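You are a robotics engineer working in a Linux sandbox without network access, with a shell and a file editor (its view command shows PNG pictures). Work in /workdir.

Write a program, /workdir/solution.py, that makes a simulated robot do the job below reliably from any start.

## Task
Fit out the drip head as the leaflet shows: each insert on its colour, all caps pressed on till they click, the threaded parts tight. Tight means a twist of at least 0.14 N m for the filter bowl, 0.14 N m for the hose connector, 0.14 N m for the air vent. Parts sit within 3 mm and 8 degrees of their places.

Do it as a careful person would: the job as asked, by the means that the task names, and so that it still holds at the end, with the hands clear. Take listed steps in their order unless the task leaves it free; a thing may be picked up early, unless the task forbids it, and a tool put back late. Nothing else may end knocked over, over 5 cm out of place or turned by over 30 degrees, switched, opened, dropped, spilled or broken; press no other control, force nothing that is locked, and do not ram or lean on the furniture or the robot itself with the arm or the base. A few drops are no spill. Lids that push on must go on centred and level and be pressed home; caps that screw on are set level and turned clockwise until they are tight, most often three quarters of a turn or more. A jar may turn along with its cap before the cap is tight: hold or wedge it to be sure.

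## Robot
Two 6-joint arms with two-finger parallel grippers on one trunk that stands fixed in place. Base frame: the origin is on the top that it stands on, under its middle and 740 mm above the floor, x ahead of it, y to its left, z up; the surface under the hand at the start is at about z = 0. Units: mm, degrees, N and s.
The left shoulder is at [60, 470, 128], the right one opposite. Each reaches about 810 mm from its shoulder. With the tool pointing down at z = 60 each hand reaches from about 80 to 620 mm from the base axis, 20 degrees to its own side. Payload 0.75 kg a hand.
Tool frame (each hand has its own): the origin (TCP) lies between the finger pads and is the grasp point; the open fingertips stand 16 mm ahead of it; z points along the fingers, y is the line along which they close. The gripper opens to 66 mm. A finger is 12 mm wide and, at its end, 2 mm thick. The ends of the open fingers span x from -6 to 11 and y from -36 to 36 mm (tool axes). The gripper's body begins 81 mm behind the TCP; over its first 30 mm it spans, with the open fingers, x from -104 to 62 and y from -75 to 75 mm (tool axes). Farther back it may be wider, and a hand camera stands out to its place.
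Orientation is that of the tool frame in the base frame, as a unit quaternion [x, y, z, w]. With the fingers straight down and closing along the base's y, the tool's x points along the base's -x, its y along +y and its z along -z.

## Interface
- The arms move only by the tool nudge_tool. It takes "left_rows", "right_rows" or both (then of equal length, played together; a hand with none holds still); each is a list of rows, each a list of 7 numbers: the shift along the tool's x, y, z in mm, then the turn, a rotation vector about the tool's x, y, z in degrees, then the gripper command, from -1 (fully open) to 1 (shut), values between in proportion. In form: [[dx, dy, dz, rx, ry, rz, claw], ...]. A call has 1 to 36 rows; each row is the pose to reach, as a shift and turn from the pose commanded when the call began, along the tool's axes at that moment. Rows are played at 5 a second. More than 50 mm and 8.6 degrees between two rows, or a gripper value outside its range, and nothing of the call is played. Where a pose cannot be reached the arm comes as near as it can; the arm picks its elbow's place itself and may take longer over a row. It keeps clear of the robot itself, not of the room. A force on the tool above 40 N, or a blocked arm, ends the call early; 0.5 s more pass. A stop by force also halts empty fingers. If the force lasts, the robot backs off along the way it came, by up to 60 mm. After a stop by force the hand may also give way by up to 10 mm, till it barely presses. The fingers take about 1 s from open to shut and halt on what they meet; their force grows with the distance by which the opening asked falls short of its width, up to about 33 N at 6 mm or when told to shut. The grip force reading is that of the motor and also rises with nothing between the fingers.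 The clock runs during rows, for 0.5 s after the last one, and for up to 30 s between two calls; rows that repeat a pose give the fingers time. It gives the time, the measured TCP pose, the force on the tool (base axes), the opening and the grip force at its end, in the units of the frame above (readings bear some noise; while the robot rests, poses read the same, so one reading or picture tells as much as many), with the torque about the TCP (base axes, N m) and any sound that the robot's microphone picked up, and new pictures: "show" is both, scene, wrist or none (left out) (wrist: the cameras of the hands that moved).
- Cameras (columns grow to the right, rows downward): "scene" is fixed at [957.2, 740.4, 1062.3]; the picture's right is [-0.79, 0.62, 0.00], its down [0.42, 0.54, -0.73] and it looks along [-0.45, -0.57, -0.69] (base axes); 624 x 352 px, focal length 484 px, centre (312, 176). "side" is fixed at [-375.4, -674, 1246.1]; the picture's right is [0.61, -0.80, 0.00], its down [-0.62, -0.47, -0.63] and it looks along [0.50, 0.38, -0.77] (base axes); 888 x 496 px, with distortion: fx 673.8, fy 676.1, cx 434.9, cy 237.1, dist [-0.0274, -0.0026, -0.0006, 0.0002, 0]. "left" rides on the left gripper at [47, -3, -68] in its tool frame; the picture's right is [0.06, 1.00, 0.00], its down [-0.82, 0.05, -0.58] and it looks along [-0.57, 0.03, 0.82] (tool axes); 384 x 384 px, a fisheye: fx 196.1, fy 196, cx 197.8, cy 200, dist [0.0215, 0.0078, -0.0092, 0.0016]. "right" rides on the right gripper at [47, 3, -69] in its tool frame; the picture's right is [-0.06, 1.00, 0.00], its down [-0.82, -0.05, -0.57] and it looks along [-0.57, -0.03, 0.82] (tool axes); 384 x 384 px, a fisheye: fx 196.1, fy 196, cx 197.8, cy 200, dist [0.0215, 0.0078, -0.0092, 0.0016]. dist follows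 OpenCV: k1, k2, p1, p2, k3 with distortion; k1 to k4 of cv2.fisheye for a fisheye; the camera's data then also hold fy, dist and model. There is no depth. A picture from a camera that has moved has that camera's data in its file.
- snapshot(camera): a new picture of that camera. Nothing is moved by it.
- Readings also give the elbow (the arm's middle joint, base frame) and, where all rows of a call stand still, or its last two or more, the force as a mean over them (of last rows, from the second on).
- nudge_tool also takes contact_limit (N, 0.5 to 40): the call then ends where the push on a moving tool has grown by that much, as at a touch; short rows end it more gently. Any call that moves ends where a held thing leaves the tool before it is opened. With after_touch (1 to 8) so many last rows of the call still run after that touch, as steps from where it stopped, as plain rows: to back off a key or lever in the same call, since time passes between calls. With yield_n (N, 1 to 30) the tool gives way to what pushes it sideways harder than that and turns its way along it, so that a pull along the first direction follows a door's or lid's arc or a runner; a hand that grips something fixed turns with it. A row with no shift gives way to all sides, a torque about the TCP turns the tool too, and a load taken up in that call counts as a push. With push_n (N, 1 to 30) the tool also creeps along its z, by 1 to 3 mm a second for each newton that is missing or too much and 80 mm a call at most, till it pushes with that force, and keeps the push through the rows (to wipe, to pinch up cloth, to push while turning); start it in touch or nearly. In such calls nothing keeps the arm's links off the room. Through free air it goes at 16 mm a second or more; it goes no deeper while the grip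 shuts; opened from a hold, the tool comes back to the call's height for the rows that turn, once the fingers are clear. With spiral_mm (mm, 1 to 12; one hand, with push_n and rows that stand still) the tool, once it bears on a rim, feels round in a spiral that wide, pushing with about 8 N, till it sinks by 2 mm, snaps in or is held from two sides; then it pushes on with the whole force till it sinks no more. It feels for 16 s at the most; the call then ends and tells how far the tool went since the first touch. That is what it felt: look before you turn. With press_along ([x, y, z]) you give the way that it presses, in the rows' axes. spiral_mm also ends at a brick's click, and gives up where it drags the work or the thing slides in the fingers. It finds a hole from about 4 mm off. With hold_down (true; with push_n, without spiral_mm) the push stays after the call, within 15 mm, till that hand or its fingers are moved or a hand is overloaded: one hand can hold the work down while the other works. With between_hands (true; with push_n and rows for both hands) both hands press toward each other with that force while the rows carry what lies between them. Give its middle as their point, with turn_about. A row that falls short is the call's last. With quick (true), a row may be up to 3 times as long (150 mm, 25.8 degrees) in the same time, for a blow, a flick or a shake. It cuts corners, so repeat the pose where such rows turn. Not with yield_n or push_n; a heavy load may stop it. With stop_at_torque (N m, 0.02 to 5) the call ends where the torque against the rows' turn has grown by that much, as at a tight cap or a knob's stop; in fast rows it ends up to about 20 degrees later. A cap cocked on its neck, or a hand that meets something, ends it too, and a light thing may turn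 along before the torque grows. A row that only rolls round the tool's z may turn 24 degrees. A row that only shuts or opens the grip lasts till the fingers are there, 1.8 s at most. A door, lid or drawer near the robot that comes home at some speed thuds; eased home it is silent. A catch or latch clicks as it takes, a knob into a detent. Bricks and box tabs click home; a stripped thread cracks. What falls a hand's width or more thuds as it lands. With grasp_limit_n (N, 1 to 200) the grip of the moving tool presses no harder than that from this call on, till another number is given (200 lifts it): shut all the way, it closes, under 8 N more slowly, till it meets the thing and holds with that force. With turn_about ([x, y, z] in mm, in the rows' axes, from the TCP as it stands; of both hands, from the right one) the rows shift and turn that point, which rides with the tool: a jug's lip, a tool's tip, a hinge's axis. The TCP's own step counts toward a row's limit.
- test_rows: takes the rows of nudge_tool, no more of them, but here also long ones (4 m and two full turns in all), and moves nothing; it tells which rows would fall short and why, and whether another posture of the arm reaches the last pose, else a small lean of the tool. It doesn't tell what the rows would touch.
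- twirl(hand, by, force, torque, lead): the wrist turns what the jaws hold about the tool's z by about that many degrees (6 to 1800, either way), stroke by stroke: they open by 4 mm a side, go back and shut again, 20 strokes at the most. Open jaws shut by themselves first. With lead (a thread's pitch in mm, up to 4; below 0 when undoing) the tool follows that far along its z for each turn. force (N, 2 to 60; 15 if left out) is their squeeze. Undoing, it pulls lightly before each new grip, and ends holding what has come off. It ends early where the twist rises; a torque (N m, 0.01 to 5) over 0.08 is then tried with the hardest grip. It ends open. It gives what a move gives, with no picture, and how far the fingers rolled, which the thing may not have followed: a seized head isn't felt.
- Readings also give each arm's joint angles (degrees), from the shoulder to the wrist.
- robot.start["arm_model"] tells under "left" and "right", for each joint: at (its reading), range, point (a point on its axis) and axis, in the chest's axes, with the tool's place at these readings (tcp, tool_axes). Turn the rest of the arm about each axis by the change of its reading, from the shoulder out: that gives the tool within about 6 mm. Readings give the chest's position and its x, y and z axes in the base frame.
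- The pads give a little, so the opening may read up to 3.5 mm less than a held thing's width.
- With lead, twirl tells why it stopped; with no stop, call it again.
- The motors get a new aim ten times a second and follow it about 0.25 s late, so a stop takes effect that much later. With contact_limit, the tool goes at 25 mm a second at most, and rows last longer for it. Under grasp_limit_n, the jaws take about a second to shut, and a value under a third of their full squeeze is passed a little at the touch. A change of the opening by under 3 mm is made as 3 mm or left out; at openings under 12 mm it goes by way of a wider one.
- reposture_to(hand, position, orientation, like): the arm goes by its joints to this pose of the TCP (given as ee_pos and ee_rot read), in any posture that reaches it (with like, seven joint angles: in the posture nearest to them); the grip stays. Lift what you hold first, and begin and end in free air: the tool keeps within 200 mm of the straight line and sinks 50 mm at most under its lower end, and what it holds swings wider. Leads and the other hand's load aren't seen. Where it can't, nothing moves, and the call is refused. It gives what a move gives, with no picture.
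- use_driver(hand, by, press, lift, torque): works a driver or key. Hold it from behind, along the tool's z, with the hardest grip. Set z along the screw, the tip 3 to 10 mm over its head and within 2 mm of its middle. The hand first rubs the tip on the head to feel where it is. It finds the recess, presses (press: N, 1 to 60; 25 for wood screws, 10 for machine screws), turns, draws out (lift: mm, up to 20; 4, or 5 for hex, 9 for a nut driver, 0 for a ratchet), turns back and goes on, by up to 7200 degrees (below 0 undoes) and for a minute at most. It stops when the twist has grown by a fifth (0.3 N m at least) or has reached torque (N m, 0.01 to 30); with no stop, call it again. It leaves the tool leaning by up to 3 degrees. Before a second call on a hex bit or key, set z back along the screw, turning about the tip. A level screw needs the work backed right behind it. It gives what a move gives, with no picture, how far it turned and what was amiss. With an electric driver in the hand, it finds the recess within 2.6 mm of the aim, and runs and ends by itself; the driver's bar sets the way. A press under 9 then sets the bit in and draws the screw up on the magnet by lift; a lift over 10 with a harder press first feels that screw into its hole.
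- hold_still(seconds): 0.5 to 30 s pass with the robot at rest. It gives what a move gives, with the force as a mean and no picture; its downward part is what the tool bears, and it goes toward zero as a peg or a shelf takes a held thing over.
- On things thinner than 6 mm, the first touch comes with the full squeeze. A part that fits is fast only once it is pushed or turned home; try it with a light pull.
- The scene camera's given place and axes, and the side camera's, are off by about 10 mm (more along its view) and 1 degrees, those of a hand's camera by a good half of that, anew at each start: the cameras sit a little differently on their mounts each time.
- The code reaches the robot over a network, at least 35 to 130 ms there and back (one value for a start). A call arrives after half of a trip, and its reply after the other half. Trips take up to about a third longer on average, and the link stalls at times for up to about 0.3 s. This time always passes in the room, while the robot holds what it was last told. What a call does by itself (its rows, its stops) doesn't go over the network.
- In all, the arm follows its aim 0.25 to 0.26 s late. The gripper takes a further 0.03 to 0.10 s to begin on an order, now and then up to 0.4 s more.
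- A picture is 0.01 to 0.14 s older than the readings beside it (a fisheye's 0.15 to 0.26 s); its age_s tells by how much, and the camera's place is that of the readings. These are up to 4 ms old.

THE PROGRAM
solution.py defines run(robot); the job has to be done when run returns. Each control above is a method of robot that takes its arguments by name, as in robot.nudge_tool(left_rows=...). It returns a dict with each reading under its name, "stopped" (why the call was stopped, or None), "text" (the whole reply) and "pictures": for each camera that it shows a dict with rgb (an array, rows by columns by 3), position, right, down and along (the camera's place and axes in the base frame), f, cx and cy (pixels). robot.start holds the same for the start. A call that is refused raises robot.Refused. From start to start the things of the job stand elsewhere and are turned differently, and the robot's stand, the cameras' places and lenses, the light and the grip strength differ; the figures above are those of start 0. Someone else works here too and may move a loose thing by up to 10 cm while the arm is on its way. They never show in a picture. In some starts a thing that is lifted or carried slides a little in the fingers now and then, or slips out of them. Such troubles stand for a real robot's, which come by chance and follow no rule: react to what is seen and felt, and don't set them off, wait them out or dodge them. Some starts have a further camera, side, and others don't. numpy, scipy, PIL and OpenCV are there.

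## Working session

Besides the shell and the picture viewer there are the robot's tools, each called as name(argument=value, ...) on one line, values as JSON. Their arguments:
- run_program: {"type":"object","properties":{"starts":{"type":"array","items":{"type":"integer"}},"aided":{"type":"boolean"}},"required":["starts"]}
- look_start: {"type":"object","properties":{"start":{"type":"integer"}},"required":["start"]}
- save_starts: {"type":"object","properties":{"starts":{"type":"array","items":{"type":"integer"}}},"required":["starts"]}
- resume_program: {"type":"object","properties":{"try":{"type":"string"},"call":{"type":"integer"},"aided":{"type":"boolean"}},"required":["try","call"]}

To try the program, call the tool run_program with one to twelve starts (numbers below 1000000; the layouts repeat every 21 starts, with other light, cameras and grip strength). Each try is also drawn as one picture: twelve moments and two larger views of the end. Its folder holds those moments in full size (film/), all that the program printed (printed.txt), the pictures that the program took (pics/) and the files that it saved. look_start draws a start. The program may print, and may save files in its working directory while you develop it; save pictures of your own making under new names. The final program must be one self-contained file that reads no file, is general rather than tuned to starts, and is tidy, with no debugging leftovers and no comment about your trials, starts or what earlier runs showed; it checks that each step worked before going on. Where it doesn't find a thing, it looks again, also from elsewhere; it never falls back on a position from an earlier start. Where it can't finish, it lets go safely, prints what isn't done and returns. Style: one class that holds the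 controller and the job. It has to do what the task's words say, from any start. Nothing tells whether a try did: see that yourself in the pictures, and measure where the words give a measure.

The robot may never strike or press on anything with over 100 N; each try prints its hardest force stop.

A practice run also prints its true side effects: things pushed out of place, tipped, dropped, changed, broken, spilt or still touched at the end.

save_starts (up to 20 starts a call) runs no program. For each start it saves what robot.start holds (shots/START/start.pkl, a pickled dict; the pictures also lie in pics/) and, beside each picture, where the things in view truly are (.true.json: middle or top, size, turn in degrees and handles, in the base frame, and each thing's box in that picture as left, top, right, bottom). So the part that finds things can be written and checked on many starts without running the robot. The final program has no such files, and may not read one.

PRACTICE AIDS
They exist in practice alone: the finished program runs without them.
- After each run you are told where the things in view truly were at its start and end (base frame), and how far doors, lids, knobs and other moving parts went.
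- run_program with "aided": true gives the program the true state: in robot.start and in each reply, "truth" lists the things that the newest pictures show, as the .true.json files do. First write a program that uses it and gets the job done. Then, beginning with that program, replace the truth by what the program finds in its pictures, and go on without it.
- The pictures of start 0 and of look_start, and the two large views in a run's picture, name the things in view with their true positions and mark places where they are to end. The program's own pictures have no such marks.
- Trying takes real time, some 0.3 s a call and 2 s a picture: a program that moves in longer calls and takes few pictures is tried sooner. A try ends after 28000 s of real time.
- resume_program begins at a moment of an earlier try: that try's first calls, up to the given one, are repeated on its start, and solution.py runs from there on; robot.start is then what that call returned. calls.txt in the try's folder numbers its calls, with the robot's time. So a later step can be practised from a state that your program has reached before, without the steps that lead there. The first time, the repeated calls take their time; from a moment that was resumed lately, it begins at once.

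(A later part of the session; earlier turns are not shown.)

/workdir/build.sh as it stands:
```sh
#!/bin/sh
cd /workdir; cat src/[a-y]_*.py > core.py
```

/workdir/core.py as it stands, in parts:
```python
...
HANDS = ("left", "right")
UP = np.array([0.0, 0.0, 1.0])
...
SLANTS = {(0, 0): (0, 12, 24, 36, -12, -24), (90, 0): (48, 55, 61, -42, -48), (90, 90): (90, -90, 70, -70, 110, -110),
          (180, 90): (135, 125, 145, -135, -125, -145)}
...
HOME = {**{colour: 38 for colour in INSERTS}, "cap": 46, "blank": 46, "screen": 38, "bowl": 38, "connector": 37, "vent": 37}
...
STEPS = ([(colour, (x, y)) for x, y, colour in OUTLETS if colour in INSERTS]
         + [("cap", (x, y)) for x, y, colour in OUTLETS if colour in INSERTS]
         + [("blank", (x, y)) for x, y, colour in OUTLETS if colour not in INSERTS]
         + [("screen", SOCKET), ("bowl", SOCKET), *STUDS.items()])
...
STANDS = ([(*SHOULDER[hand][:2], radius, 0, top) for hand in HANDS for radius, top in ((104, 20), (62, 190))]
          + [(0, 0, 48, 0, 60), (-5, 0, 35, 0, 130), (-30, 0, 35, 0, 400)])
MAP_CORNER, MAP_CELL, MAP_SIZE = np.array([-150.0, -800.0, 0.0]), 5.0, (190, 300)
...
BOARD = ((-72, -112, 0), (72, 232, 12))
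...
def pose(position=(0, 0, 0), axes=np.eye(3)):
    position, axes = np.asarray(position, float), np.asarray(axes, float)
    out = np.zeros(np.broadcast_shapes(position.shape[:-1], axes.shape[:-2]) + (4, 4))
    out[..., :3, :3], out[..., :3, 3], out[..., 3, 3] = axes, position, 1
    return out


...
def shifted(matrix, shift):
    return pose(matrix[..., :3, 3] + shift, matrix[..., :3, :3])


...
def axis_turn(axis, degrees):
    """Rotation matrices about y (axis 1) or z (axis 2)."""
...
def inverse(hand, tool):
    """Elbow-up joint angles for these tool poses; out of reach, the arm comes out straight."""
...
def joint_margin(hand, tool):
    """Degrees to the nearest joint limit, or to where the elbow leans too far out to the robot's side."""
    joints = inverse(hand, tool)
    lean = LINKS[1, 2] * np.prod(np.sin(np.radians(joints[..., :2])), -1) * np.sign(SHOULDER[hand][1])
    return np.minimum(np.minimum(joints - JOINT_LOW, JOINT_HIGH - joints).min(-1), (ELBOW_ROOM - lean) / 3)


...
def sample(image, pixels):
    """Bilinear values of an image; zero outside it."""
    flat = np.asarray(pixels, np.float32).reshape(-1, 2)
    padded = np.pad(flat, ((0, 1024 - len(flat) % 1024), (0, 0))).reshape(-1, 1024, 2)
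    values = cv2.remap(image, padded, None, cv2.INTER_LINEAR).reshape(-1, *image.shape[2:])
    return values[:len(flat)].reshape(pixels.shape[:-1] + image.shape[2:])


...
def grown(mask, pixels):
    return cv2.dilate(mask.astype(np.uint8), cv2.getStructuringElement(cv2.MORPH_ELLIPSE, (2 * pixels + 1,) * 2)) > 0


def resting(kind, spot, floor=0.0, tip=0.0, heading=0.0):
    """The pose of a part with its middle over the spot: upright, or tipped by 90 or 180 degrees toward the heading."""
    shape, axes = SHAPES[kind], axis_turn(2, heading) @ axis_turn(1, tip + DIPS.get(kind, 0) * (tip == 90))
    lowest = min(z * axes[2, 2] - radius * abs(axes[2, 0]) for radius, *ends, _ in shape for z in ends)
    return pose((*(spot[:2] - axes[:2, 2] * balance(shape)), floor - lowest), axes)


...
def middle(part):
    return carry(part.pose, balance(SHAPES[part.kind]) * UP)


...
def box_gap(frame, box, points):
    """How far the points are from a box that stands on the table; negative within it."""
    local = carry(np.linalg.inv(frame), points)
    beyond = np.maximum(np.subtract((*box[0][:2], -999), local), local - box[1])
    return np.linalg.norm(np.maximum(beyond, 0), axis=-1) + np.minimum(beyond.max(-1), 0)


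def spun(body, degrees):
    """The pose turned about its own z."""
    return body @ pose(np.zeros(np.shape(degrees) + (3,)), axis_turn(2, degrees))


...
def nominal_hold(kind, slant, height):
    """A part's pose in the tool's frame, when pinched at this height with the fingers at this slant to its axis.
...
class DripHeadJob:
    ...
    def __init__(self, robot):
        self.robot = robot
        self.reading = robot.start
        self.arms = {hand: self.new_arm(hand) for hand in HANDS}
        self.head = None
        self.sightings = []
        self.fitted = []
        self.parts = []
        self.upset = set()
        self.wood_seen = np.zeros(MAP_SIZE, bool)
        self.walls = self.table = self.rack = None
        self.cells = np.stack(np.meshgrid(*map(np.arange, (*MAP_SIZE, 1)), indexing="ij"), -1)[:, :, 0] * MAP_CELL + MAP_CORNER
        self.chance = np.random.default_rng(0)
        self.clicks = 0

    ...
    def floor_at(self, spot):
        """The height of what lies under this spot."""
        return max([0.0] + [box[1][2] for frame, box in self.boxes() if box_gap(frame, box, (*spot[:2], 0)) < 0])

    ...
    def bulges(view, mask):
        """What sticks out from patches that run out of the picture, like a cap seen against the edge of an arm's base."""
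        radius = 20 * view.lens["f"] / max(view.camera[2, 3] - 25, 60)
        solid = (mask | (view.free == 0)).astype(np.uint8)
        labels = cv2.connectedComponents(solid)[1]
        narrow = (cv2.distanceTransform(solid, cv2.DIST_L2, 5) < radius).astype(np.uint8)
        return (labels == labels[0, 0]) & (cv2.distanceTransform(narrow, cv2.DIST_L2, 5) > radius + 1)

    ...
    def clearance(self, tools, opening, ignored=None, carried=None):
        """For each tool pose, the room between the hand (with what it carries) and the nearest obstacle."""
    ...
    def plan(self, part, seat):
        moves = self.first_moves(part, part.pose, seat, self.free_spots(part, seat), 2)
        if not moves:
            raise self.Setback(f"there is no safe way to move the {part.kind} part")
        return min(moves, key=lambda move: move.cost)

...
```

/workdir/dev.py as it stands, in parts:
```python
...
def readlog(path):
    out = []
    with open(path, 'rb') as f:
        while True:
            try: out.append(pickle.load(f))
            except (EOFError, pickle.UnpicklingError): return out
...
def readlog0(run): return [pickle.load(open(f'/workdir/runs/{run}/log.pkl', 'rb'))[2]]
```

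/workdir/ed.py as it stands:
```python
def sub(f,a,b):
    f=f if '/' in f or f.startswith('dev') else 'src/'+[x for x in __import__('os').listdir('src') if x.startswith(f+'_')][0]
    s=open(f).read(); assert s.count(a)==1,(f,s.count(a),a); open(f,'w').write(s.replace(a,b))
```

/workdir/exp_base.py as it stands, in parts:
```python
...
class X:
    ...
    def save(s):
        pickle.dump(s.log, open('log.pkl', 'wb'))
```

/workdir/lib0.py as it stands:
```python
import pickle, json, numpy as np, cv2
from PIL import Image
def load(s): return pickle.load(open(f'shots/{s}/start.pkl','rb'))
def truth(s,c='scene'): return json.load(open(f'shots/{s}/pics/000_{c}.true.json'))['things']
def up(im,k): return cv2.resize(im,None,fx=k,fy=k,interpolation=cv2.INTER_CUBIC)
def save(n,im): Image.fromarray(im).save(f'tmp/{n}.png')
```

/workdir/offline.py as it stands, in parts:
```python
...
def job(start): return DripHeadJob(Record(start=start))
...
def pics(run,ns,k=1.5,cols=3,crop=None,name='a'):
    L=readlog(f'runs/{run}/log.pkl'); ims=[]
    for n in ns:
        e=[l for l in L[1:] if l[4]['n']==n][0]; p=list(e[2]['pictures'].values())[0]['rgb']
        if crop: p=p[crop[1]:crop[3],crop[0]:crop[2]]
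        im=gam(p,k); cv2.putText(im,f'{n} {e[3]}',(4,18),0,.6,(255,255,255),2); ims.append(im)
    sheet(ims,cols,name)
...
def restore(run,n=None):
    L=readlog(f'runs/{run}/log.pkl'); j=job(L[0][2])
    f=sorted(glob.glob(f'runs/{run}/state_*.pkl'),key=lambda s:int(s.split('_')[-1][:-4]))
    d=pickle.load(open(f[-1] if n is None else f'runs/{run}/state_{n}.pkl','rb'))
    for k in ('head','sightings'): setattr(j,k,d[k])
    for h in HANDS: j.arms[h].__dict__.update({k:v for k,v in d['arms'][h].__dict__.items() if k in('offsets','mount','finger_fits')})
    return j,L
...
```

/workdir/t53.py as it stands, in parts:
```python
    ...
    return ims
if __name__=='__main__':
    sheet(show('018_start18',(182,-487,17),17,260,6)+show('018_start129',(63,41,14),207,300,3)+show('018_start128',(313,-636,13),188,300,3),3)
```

View /workdir/tmp/a.png

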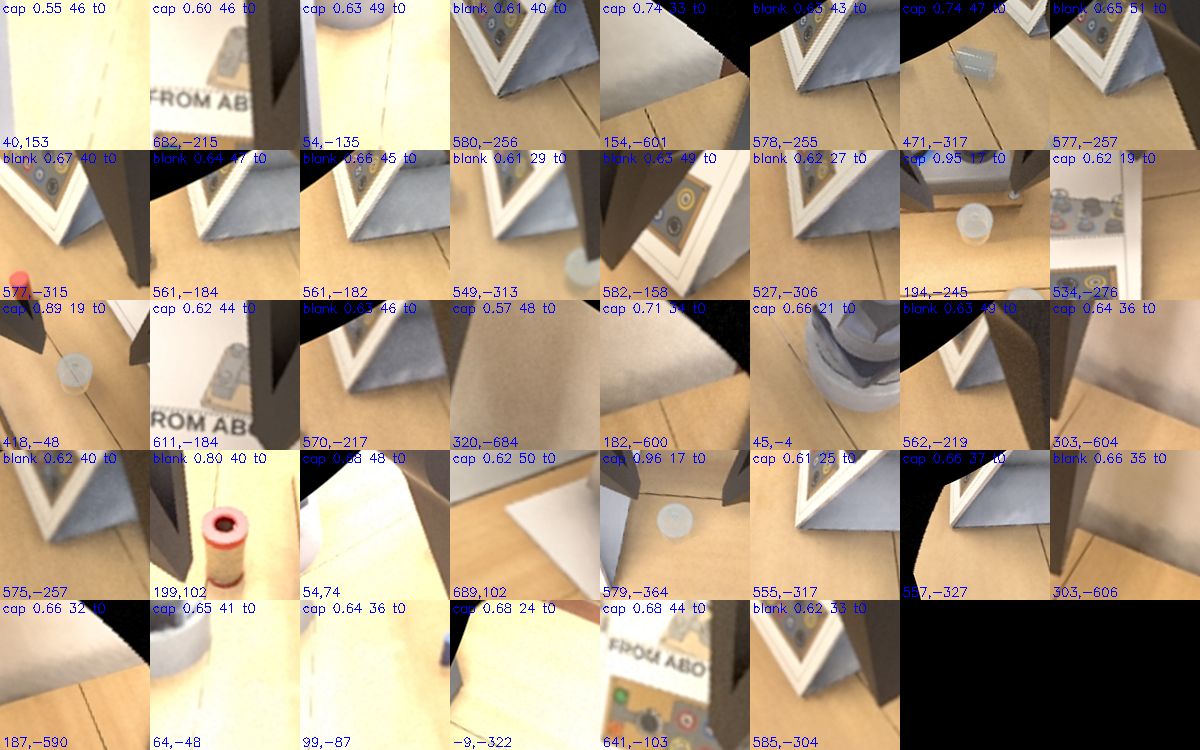

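```bash
cd /workdir; python3 - <<'E'
from ed import sub
sub('e','(self.bulges(view, grey), None, 0.6)','(self.bulges(view, grey), None, 0.72)')
sub('e','not (grown(patch, 1) & hidden).any()','not (patch & hidden).any()')
E
./build.sh; grep -A12 "DROP" runs/018_start127/dev.txt | cut -c1-220; cat t31.py
```

```text
[75 t164]    ! DROP yellow in head frame [ -62. -370.  101.] [('yellow fl', [222.0, -454.0, 6.0], 90, [-1.0, 13.0])]
[75 t164] SETBACK the right hand was stopped: FAKE: a held thing left the tool
[77 t166]   inspect [ 263. -442.    0.] True [('yellow', 219, -458, 6, 90, 0.4)]
[77 t166] plan yellow [230.07  30.61  16.45] tip 0 left slant 0 cost 4.2 direct
[79 t173]   locate True [229.2   32.34   0.11] moved [-0.72  2.18  0.61]
[80 t175]   locate True [229.37  32.68   1.01] moved [0.17 0.34 0.89]
[81 t177]   desc z 25.5 err [-0.53 -0.01 -0.51] tilt 0.1 F [0.3, -1.9, 5.0] M [0.32, 0.24, 0.04]
[83 t180]   hold [ 3.26  0.21 36.11] [ 0.01 -0.  ] d [-0.03  0.21  0.03] (29, 0.91) w 10.4
[84 t182]   head (303, 0.67) [-0.47 -0.19 -0.02  0.05  0.04 -0.09]
[84 t182]   hold [ 3.65  0.12 36.2 ] [ 0.01 -0.  ] d [ 0.39 -0.09  0.09] (23, 0.68) w 10.4
[85 t184]   desc z 56.6 err [ 0.05  0.57 -3.37] tilt 0.2 F [4.1, -5.5, 5.1] M [0.32, 0.28, 0.01]
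[86 t185]   desc z 50.6 err [-0.88 -0.19  1.64] tilt 0.1 F [0.3, -2.8, 6.9] M [0.41, 0.11, 0.01]
[87 t186]   desc z 40.2 err [-0.3   0.12  2.2 ] tilt 0.1 F [2.1, -3.1, 8.4] M [0.36, 0.22, -0.06]
from offline import *
import sys
runs=sys.argv[1:] or ['008_start13','008_start23','008_start9','008_start1']+[f'007_start{s}' for s in (0,6,10,11,15,19,20)]
for run in runs:
    j,L=restore(run)
    for v in views(j,L,'survey'): j.take_stock(v)
    j.raise_walls(); out=[]; t0=time.time()
    for kind,spot in STEPS:
        P=sorted([p for p in j.parts if p.kind==kind and j.on_table(p)],key=lambda p:-min(p.votes,.6)+tip_of(p.pose)/300)
        if not P: out.append(f'{kind}:NONE'); continue
        p=P[0]; seat=j.head@pose((*spot,HOME[kind])); txt=kind[:3]+':'
        try:
            for k in range(3):
                m=j.plan(p,seat); sl=np.degrees(np.arctan2(-m.hold[0,2],-m.hold[2,2]))
                txt+=f'{m.hand[0]}{sl:.0f}({m.cost:.0f})'
                if m.goal is seat: break
                p.pose=m.goal; txt+='>'
            if kind in THREADED: txt+='s%d/%d'%tuple(j.stroke(m.hand,m.body,nominal_hold(kind,0,G[kind][0]),G[kind][1])[1] for G in (GRIPS,TIGHTENING_GRIPS))
        except j.Setback as e: txt+=f'FAIL{middle(p).round()}'
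        out.append(txt); j.parts=[q for q in j.parts if q is not p]; p.seat=(*spot,HOME[kind]); j.fitted.append(p)
    print(run,round(time.time()-t0,1),' '.join(out))
```

```bash
cd /workdir; cat > t55.py <<'E'
from offline import *
import sys
from multiprocessing import Pool
def full(run,n=None):
    L0=__import__('dev').readlog0(run)[0]; j=job(L0); f=sorted(glob.glob(f'runs/{run}/state_*.pkl'),key=lambda s:int(s.split('_')[-1][:-4]))
    d=pickle.load(open(f[0] if n is None else f'runs/{run}/state_{n}.pkl','rb'))
    for k in('head','sightings','fitted','parts','walls','table','rack','wood_seen','upset'): setattr(j,k,d[k])
    for h in HANDS: j.arms[h].__dict__.update(d['arms'][h].__dict__)
    return j
def one(a):
    kind,x,y,tip,hd=a; j=J; p=Record(kind=kind,pose=resting(kind,np.array([x,y,0.]),j.floor_at((x,y)),tip,hd),failures=0,votes=1,quality=1,examined=True)
    j.parts=[p]; seat=j.head@pose((*dict(STEPS)[kind],HOME[kind]))
    try: return j.plan(p,seat).cost
    except j.Setback: return np.inf
if __name__=='__main__':
    J=full('018_start127'); kind,tip=sys.argv[1],int(sys.argv[2]); rng=np.random.default_rng(0); A=[]
    while len(A)<int(sys.argv[3]):
        P=np.array([rng.uniform(0,620),rng.uniform(-620,450),0])
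        if J.table[tuple(((P-MAP_CORNER)/MAP_CELL).round().astype(int)[:2])] and sample(J.walls,((P-MAP_CORNER)[:2]/MAP_CELL)[::-1])>20 and box_gap(J.head,BOARD,P)>15 and all(np.hypot(*(P[:2]-c[:2]))>c[2]+17 for c in STANDS): A.append((kind,P[0],P[1],tip,rng.uniform(0,360)))
    t0=time.time()
    with Pool(2) as p: C=np.array(p.map(one,A))
    print(kind,tip,'fail',np.isinf(C).mean(),'cost>40',(C>40).mean(),'time',(time.time()-t0)/len(A)*2)
    im=np.repeat(np.where(J.table,230,150).astype(np.uint8)[...,None],3,2); im=cv2.resize(im,None,fx=3.5,fy=3.5,interpolation=0); f=lambda x,y:(int((y-MAP_CORNER[1])*.7),int((x-MAP_CORNER[0])*.7))
    for c in STANDS: cv2.circle(im,f(*c[:2]),int(c[2]*.7),(0,0,0))
    for a,c in zip(A,C):
        d=17*np.array([np.cos(np.radians(a[4])),np.sin(np.radians(a[4]))])*(tip==90); col=(255,0,0) if np.isinf(c) else (255,160,0) if c>40 else (0,140,0)
        cv2.line(im,f(*(a[1:3]-d)),f(*(a[1:3]+d)),col,2); cv2.circle(im,f(*(a[1:3]+d)),3,col,-1)
    save('a',im)
E
python3 t55.py yellow 90 200
```

```text
yellow 90 fail 0.035 cost>40 0.045 time 0.7022892379760742
```

View /workdir/tmp/a.png

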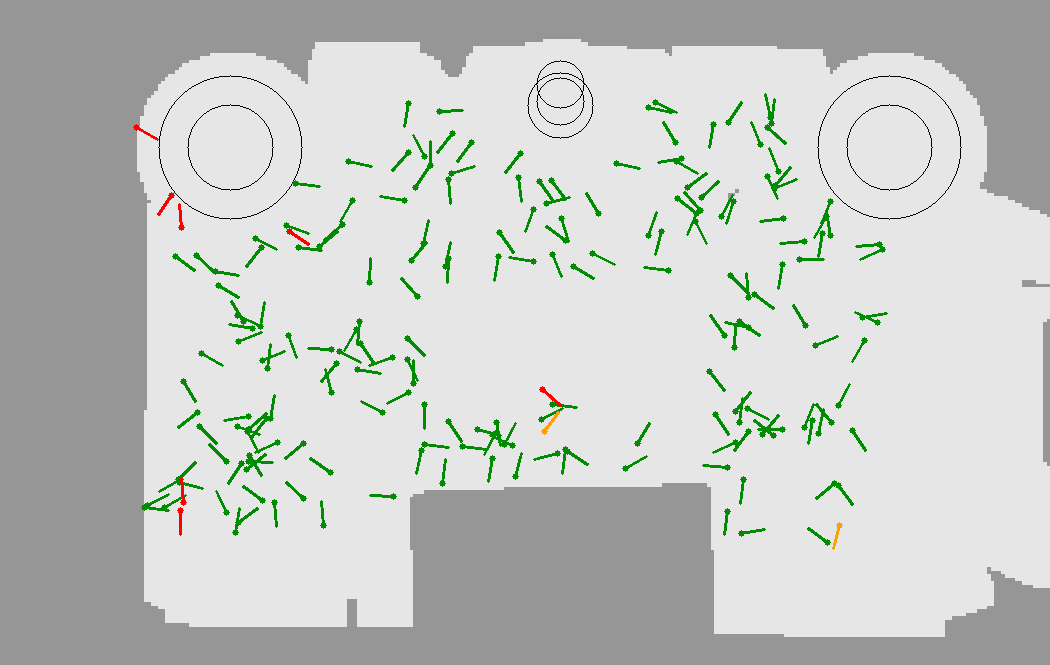

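```bash
cd /workdir; grep -A8 "===== yellow (28" runs/018_start127/dev.txt | cut -c1-220; cat > t56.py <<'E'
from t55 import *
j=full('018_start127',91)
p=[p for p in j.parts if p.kind=='yellow'][0]; print(p.pose, j.rack, [(q.kind,middle(q).round()) for q in j.parts if np.linalg.norm(middle(q)-middle(p))<170])
p.pose=resting('yellow',np.array([220,-457.,0]),0,90,28)
for sl in (SLANTS[90,0],SLANTS[90,90]):
    for s in sl:
        hold=nominal_hold('yellow',s,25 if abs(s)<65 else 11)
        for b in (p.pose,p.pose@pose(33.4*UP,axis_turn(1,180))):
            tools=spun(b,np.arange(0,360,10.))@np.linalg.inv(hold); tools=tools[(np.abs(tools[:,2,1])<.12)&(tools[:,2,2]<-.45)]
            for t in tools: print(s,inverse('right',t).round(),joint_margin('right',t).round(),joint_margin('right',shifted(t,55*UP)).round(),j.clearance(t[None],21,p).round(1))
E
python3 t56.py
```

```text
[90 t190] ===== yellow (28, -75)
[92 t196]   inspect [ 219. -458.    6.] True [('yellow', 218, -458, 6, 90, 1.4)]
[92 t196]   locate True [ 225.8  -472.54    6.07] moved [-0.71 -0.24  0.27]
[92 t196]   examine yellow True 90 -> 90 [-0.45  0.89 -0.  ] True [('yellow fl', [222.0, -454.0, 6.0], 90, [-1.0, 13.0])]
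[92 t196] SETBACK there is no safe way to move the yellow part
[93 t198] SETBACK there is no safe way to move the yellow part
[93 t198] SETBACK there is no safe way to move the yellow part
[93 t198] SETBACK there is no safe way to move the yellow part
[93 t198] SETBACK there is no safe way to move the yellow partTraceback (most recent call last):
  File "/workdir/t56.py", line 2, in <module>
    j=full('018_start127',91)
  File "/workdir/t55.py", line 6, in full
    d=pickle.load(open(f[0] if n is None else f'runs/{run}/state_{n}.pkl','rb'))
                  ~~~~^^^^^^^^^^^^^^^^^^^^^^^^^^^^^^^^^^^^^^^^^^^^^^^^^^^^^^^^^
FileNotFoundError: [Errno 2] No such file or directory: 'runs/018_start127/state_91.pkl'
```

```bash
cd /workdir; sed -i -e "s/,91)/,90)/" -e "s/,0,90,28)/,0,90,117)/" t56.py; python3 t56.py
```

```text
[[  -0.     -0.87   -0.5   227.1 ]
 [   0.     -0.5     0.87 -472.64]
 [  -1.      0.      0.      5.8 ]
 [   0.      0.      0.      1.  ]] [[   0.03   -1.      0.    247.51]
 [   1.      0.03    0.   -322.09]
 [   0.      0.      1.      0.  ]
 [   0.      0.      0.      1.  ]] [('cap', array([ 380., -446.,   17.])), ('yellow', array([ 219., -458.,    6.]))]
48 [ 59.  -4. 157. -41.  60. -26.] -6.0 -2.0 [5.5]
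48 [-28.   8. 140.  24.  70.  19.] 11.0 14.0 [-56.6]
55 [ 53. -10. 158. -39.  56. -35.] -7.0 -2.0 [5.5]
55 [-26.   2. 143.  22.  66.  22.] 8.0 12.0 [-41.6]
61 [ 47. -15. 159. -35.  52. -45.] -8.0 -2.0 [5.6]
61 [-23.  -2. 145.  21.  62.  26.] 6.0 10.0 [-36.8]
-42 [ 62.   0. 156. -43.  64. 158.] -5.0 -2.0 [6.2]
-42 [ -30.   11.  138.   25.   75. -163.] 2.0 7.0 [-68.]
-48 [ 57.  -6. 157. -42.  60. 152.] -6.0 -2.0 [6.1]
-48 [ -28.    6.  141.   24.   71. -160.] 5.0 10.0 [-48.8]
90 [   4.  -21.  156.    0.   45. -113.] -5.0 2.0 [7.3]
90 [  5. -21. 156.   0.  45.  68.] -5.0 1.0 [7.3]
-90 [  2. -20. 155.  -0.  45.  65.] -4.0 2.0 [7.3]
-90 [   8.  -22.  156.    0.   45. -109.] -5.0 1.0 [7.3]
70 [ 30. -20. 159. -28.  46. -66.] -8.0 -2.0 [5.6]
70 [-14. -10. 150.  18.  55.  36.] 1.0 6.0 [-10.2]
-70 [ 28. -21. 159. -28.  46. 111.] -8.0 -2.0 [6.]
-70 [ -13.  -12.  151.   19.   55. -143.] 0.0 6.0 [6.]
110 [ -16.  -10.  149.   18.   56. -144.] 2.0 7.0 [6.]
110 [ 32. -21. 159. -28.  47. 115.] -8.0 -2.0 [6.]
-110 [-17.  -9. 149.  17.  56.  34.] 2.0 7.0 [-24.2]
-110 [ 35. -20. 159. -27.  47. -62.] -8.0 -2.0 [5.6]
```

```bash
cd /workdir; sed -n '/^\[388 /,/^\[411 /p' runs/018_start124/dev.txt | cut -c1-200; python3 - <<'E'
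from offline import *
L=readlog('runs/018_start124/log.pkl')
print([(l[4]['n'],l[2]['left_gripper_width']) for l in L[1:] if 398<l[4]['n']<440 and l[2]['left_grasp_force']>15])
pics('018_start124',[395,397,399,400,407,408],1.1)
E
```

```text
[388 t828]    ! DROP connector in head frame [ 22. 179. 134.] []
[388 t828] SETBACK the left hand was stopped: FAKE: a held thing left the tool
[390 t832]   inspect [354. 110.   0.] True []
[391 t833]   inspect [494. 110.   0.] True []
[392 t836]   inspect [284. 231.   0.] True []
[394 t842]   inspect [284. -12.   0.] True []
[396 t849]   inspect [424. 231.   0.] True [('connector', 429, 216, 18, 0, 0.5)]
[396 t849] plan connector [429.27 215.57  18.01] tip 0 left slant 0 cost 0.1 direct
[397 t851]   locate True [415.31 221.63  15.16] moved [-16.01   7.47  15.16]
[397 t851]   examine connector True 0 -> 90 [ 0.88 -0.43 -0.18] True []
[397 t851] SETBACK the connector part has to be taken another way
[398 t853] plan connector [431.23 213.89  11.83] tip 90 left slant 90 cost 23.4 RELAY [356.46 225.21  20.19]
[399 t855]   locate True [412.87 222.15  18.53] moved [-2.44  0.52  3.37]
[400 t857]   locate True [413.39 222.05  20.15] moved [ 0.52 -0.1   1.62]
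[401 t858]   desc z 14.9 err [ 0.42  1.13 -0.14] tilt 0.4 F [1.1, -0.9, 4.8] M [0.23, 0.25, -0.07]
[403 t861] SETBACK the connector part was not between the fingers
[405 t865]   inspect [429. 215.   0.] True [('connector', 429, 215, 14, 90, 0.3)]
[406 t867]   inspect [429. 215.  14.] True [('connector', 425, 216, 18, 0, 1.0)]
[406 t867]   locate True [413.47 222.66  19.58] moved [-11.77   6.79  19.58]
[406 t867]   examine connector True 0 -> 90 [ 0.86 -0.38 -0.34] True []
[406 t867] plan connector [428.97 215.84  13.45] tip 90 left slant 110 cost 25.4 RELAY [356.46 225.21  20.19]
[407 t871]   locate True [413.71 222.66  19.39] moved [ 0.24  0.   -0.2 ]
[408 t873]   locate True [413.63 222.72  19.47] moved [-0.08  0.06  0.08]
[409 t875]   desc z 15.1 err [0.29 1.05 0.28] tilt 0.1 F [2.6, -2.5, 5.7] M [0.25, 0.23, 0.0]
[411 t877] SETBACK the connector part was not between the fingers
[(402, 29.8), (410, 29.8), (418, 29.8), (426, 29.8), (435, 29.8)]Traceback (most recent call last):
  File "<stdin>", line 4, in <module>
  File "/workdir/offline.py", line 17, in pics
    e=[l for l in L[1:] if l[4]['n']==n][0]; p=list(e[2]['pictures'].values())[0]['rgb']
                                               ~~~~~~~~~~~~~~~~~~~~~~~~~~~~~~~^^^
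IndexError: list index out of range
```

View /workdir/tmp/a.png

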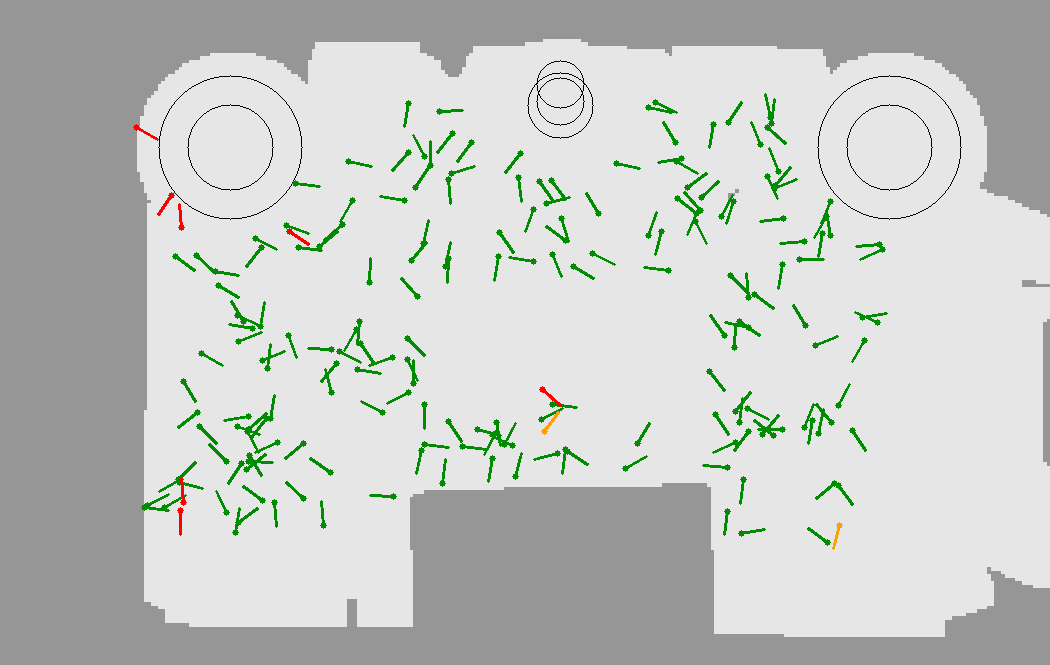

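```bash
cd /workdir; python3 - <<'E'
from offline import *
L=readlog('runs/018_start130/log.pkl')
for l in L[1:]:
    if 283<=l[4]['n']<=311:
        r=l[2]; t=[(t['centre'],t['turn'] if 'turn' in t else '',t['tilt']) for t in r.get('truth',[]) if t['name']=='filter bowl']
        print(l[4]['n'],len(l[1].get('left_rows',[])),r['left_ee_pos'],r['left_force'],r['left_gripper_width'],r['left_grasp_force'],bool(r['stopped']),r.get('heard'),t if r.get('pictures') else '')
print(L[0][2]['truth'][0])
E
```

```text
283 24 [333.1, 28.8, 169.4] [-2.3, 3.1, 1.5] 45.8 28.9 False None [([330.0, 23.0, 141.0], '', 1)]
284 6 [333.4, 29.4, 147.6] [16.1, -25.5, 5.0] 52.8 0.0 False None 
285 1 [332.6, 30.5, 147.7] [-1.8, 1.7, -7.8] 0.0 24.5 False None [([330.0, 23.0, 80.0], '', 0)]
286 1 [332.7, 30.5, 148.1] [-0.2, 0.2, -7.8] 0.0 24.0 False None 
287 28 [336.1, 22.8, 179.6] [10.8, -14.7, 0.4] 65.6 0.0 False None [([330.0, 23.0, 80.0], '', 0)]
288 5 [331.7, 30.6, 160.4] [-13.4, 21.6, -7.8] 65.6 0.1 False None [([330.0, 23.0, 80.0], '', 0)]
289 15 [334.5, 29.9, 112.0] [1.7, -2.6, 5.8] 65.6 0.0 False None 
290 1 [333.2, 29.8, 110.0] [-8.3, 11.3, 0.7] 46.2 31.0 False None 
291 6 [333.9, 29.3, 154.2] [6.6, -10.2, 5.3] 0.0 24.7 True None [([330.0, 23.0, 80.0], '', 0)]
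292 1 [333.9, 29.4, 153.7] [6.7, -10.8, 6.4] 0.0 24.2 False None 
293 3 [342.3, 20.1, 161.2] [13.8, -23.4, 5.6] 65.6 0.1 False None [([330.0, 23.0, 80.0], '', 0)]
294 3 [333.9, 30.3, 154.1] [-14.7, 22.4, -8.6] 65.6 0.1 False None [([330.0, 23.0, 80.0], '', 0)]
295 13 [332.0, 29.9, 108.3] [2.3, -3.2, 5.6] 65.6 0.0 False None 
296 1 [332.9, 30.4, 107.8] [2.6, -3.6, 8.6] 45.8 30.7 False None 
297 7 [333.5, 30.1, 151.4] [5.7, -9.1, 6.6] 0.0 23.9 True None [([330.0, 23.0, 80.0], '', 0)]
298 1 [333.5, 30.2, 151.1] [6.2, -8.5, 5.0] 0.0 24.0 False None 
299 4 [338.7, 18.9, 161.9] [15.0, -23.6, 4.3] 65.6 0.1 False None [([330.0, 23.0, 80.0], '', 0)]
300 8 [334.2, 30.5, 154.7] [-13.2, 21.0, -7.0] 65.6 0.1 False None [([330.0, 23.0, 80.0], '', 0)]
301 13 [332.0, 30.3, 108.3] [3.4, -2.4, 6.9] 65.6 0.0 False None 
302 1 [332.6, 30.5, 107.2] [5.8, -7.6, 10.8] 46.4 30.8 False None 
303 7 [333.5, 29.0, 151.4] [7.7, -11.3, 7.2] 0.0 24.2 True None [([330.0, 23.0, 80.0], '', 0)]
304 1 [333.5, 29.0, 151.1] [8.6, -10.6, 5.8] 0.0 24.1 False None 
305 5 [343.9, 20.2, 163.8] [14.2, -22.7, 4.9] 66.0 0.0 False None [([330.0, 23.0, 80.0], '', 0)]
306 7 [332.6, 29.1, 154.1] [-13.9, 23.9, -8.4] 66.0 0.0 False None [([330.0, 23.0, 80.0], '', 0)]
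307 13 [333.2, 30.4, 108.2] [1.0, -3.2, 6.2] 66.0 0.1 False None 
308 1 [333.2, 31.2, 106.1] [-4.4, 6.8, 3.7] 46.2 31.3 False None 
309 7 [333.7, 29.9, 167.8] [-14.9, 24.5, -9.0] 45.6 28.6 False None [([330.0, 20.0, 134.0], '', 1)]
310 1 [333.8, 29.8, 167.9] [-13.8, 22.4, -8.3] 45.6 28.9 False None 
311 14 [183.2, 27.5, 90.2] [1.0, -1.8, 4.9] 45.6 28.4 False None [([178.0, 19.0, 56.0], '', 4)]
{'name': 'red flow insert', 'centre': [506.0, -345.0, 17.0], 'size': [12.0, 12.0, 34.0], 'yaw': -18.0, 'tilt': 0, 'foot_top_z': [0.0, 34.0]}
```

```bash
cd /workdir && wc -l src/*.py && cat build.sh devrun.sh ed.py
```

```text
  105 src/a_head.py
  385 src/b_math.py
  325 src/c_core.py
   71 src/d_survey.py
  186 src/e_parts.py
  126 src/f_plan.py
  268 src/g_hands.py
  133 src/h_job.py
 1599 total
#!/bin/sh
cd /workdir; cat src/[a-y]_*.py > core.py
#!/bin/sh
# freezes the present core + harness into solution.py, so that edits during a run do no harm; $1 = chance of an injected drop per pick
cd /workdir; ./build.sh
{ cat core.py; echo; sed -e '/from core import/d' -e "s/DROP = 0.0;/DROP = ${1:-0.0};/" dev.py; echo "def run(robot):"; echo "    traced(DripHeadJob)(robot).run()"; } > solution.py
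python3 -c "import solution"
def sub(f,a,b):
    f=f if '/' in f or f.startswith('dev') else 'src/'+[x for x in __import__('os').listdir('src') if x.startswith(f+'_')][0]
    s=open(f).read(); assert s.count(a)==1,(f,s.count(a),a); open(f,'w').write(s.replace(a,b))
```

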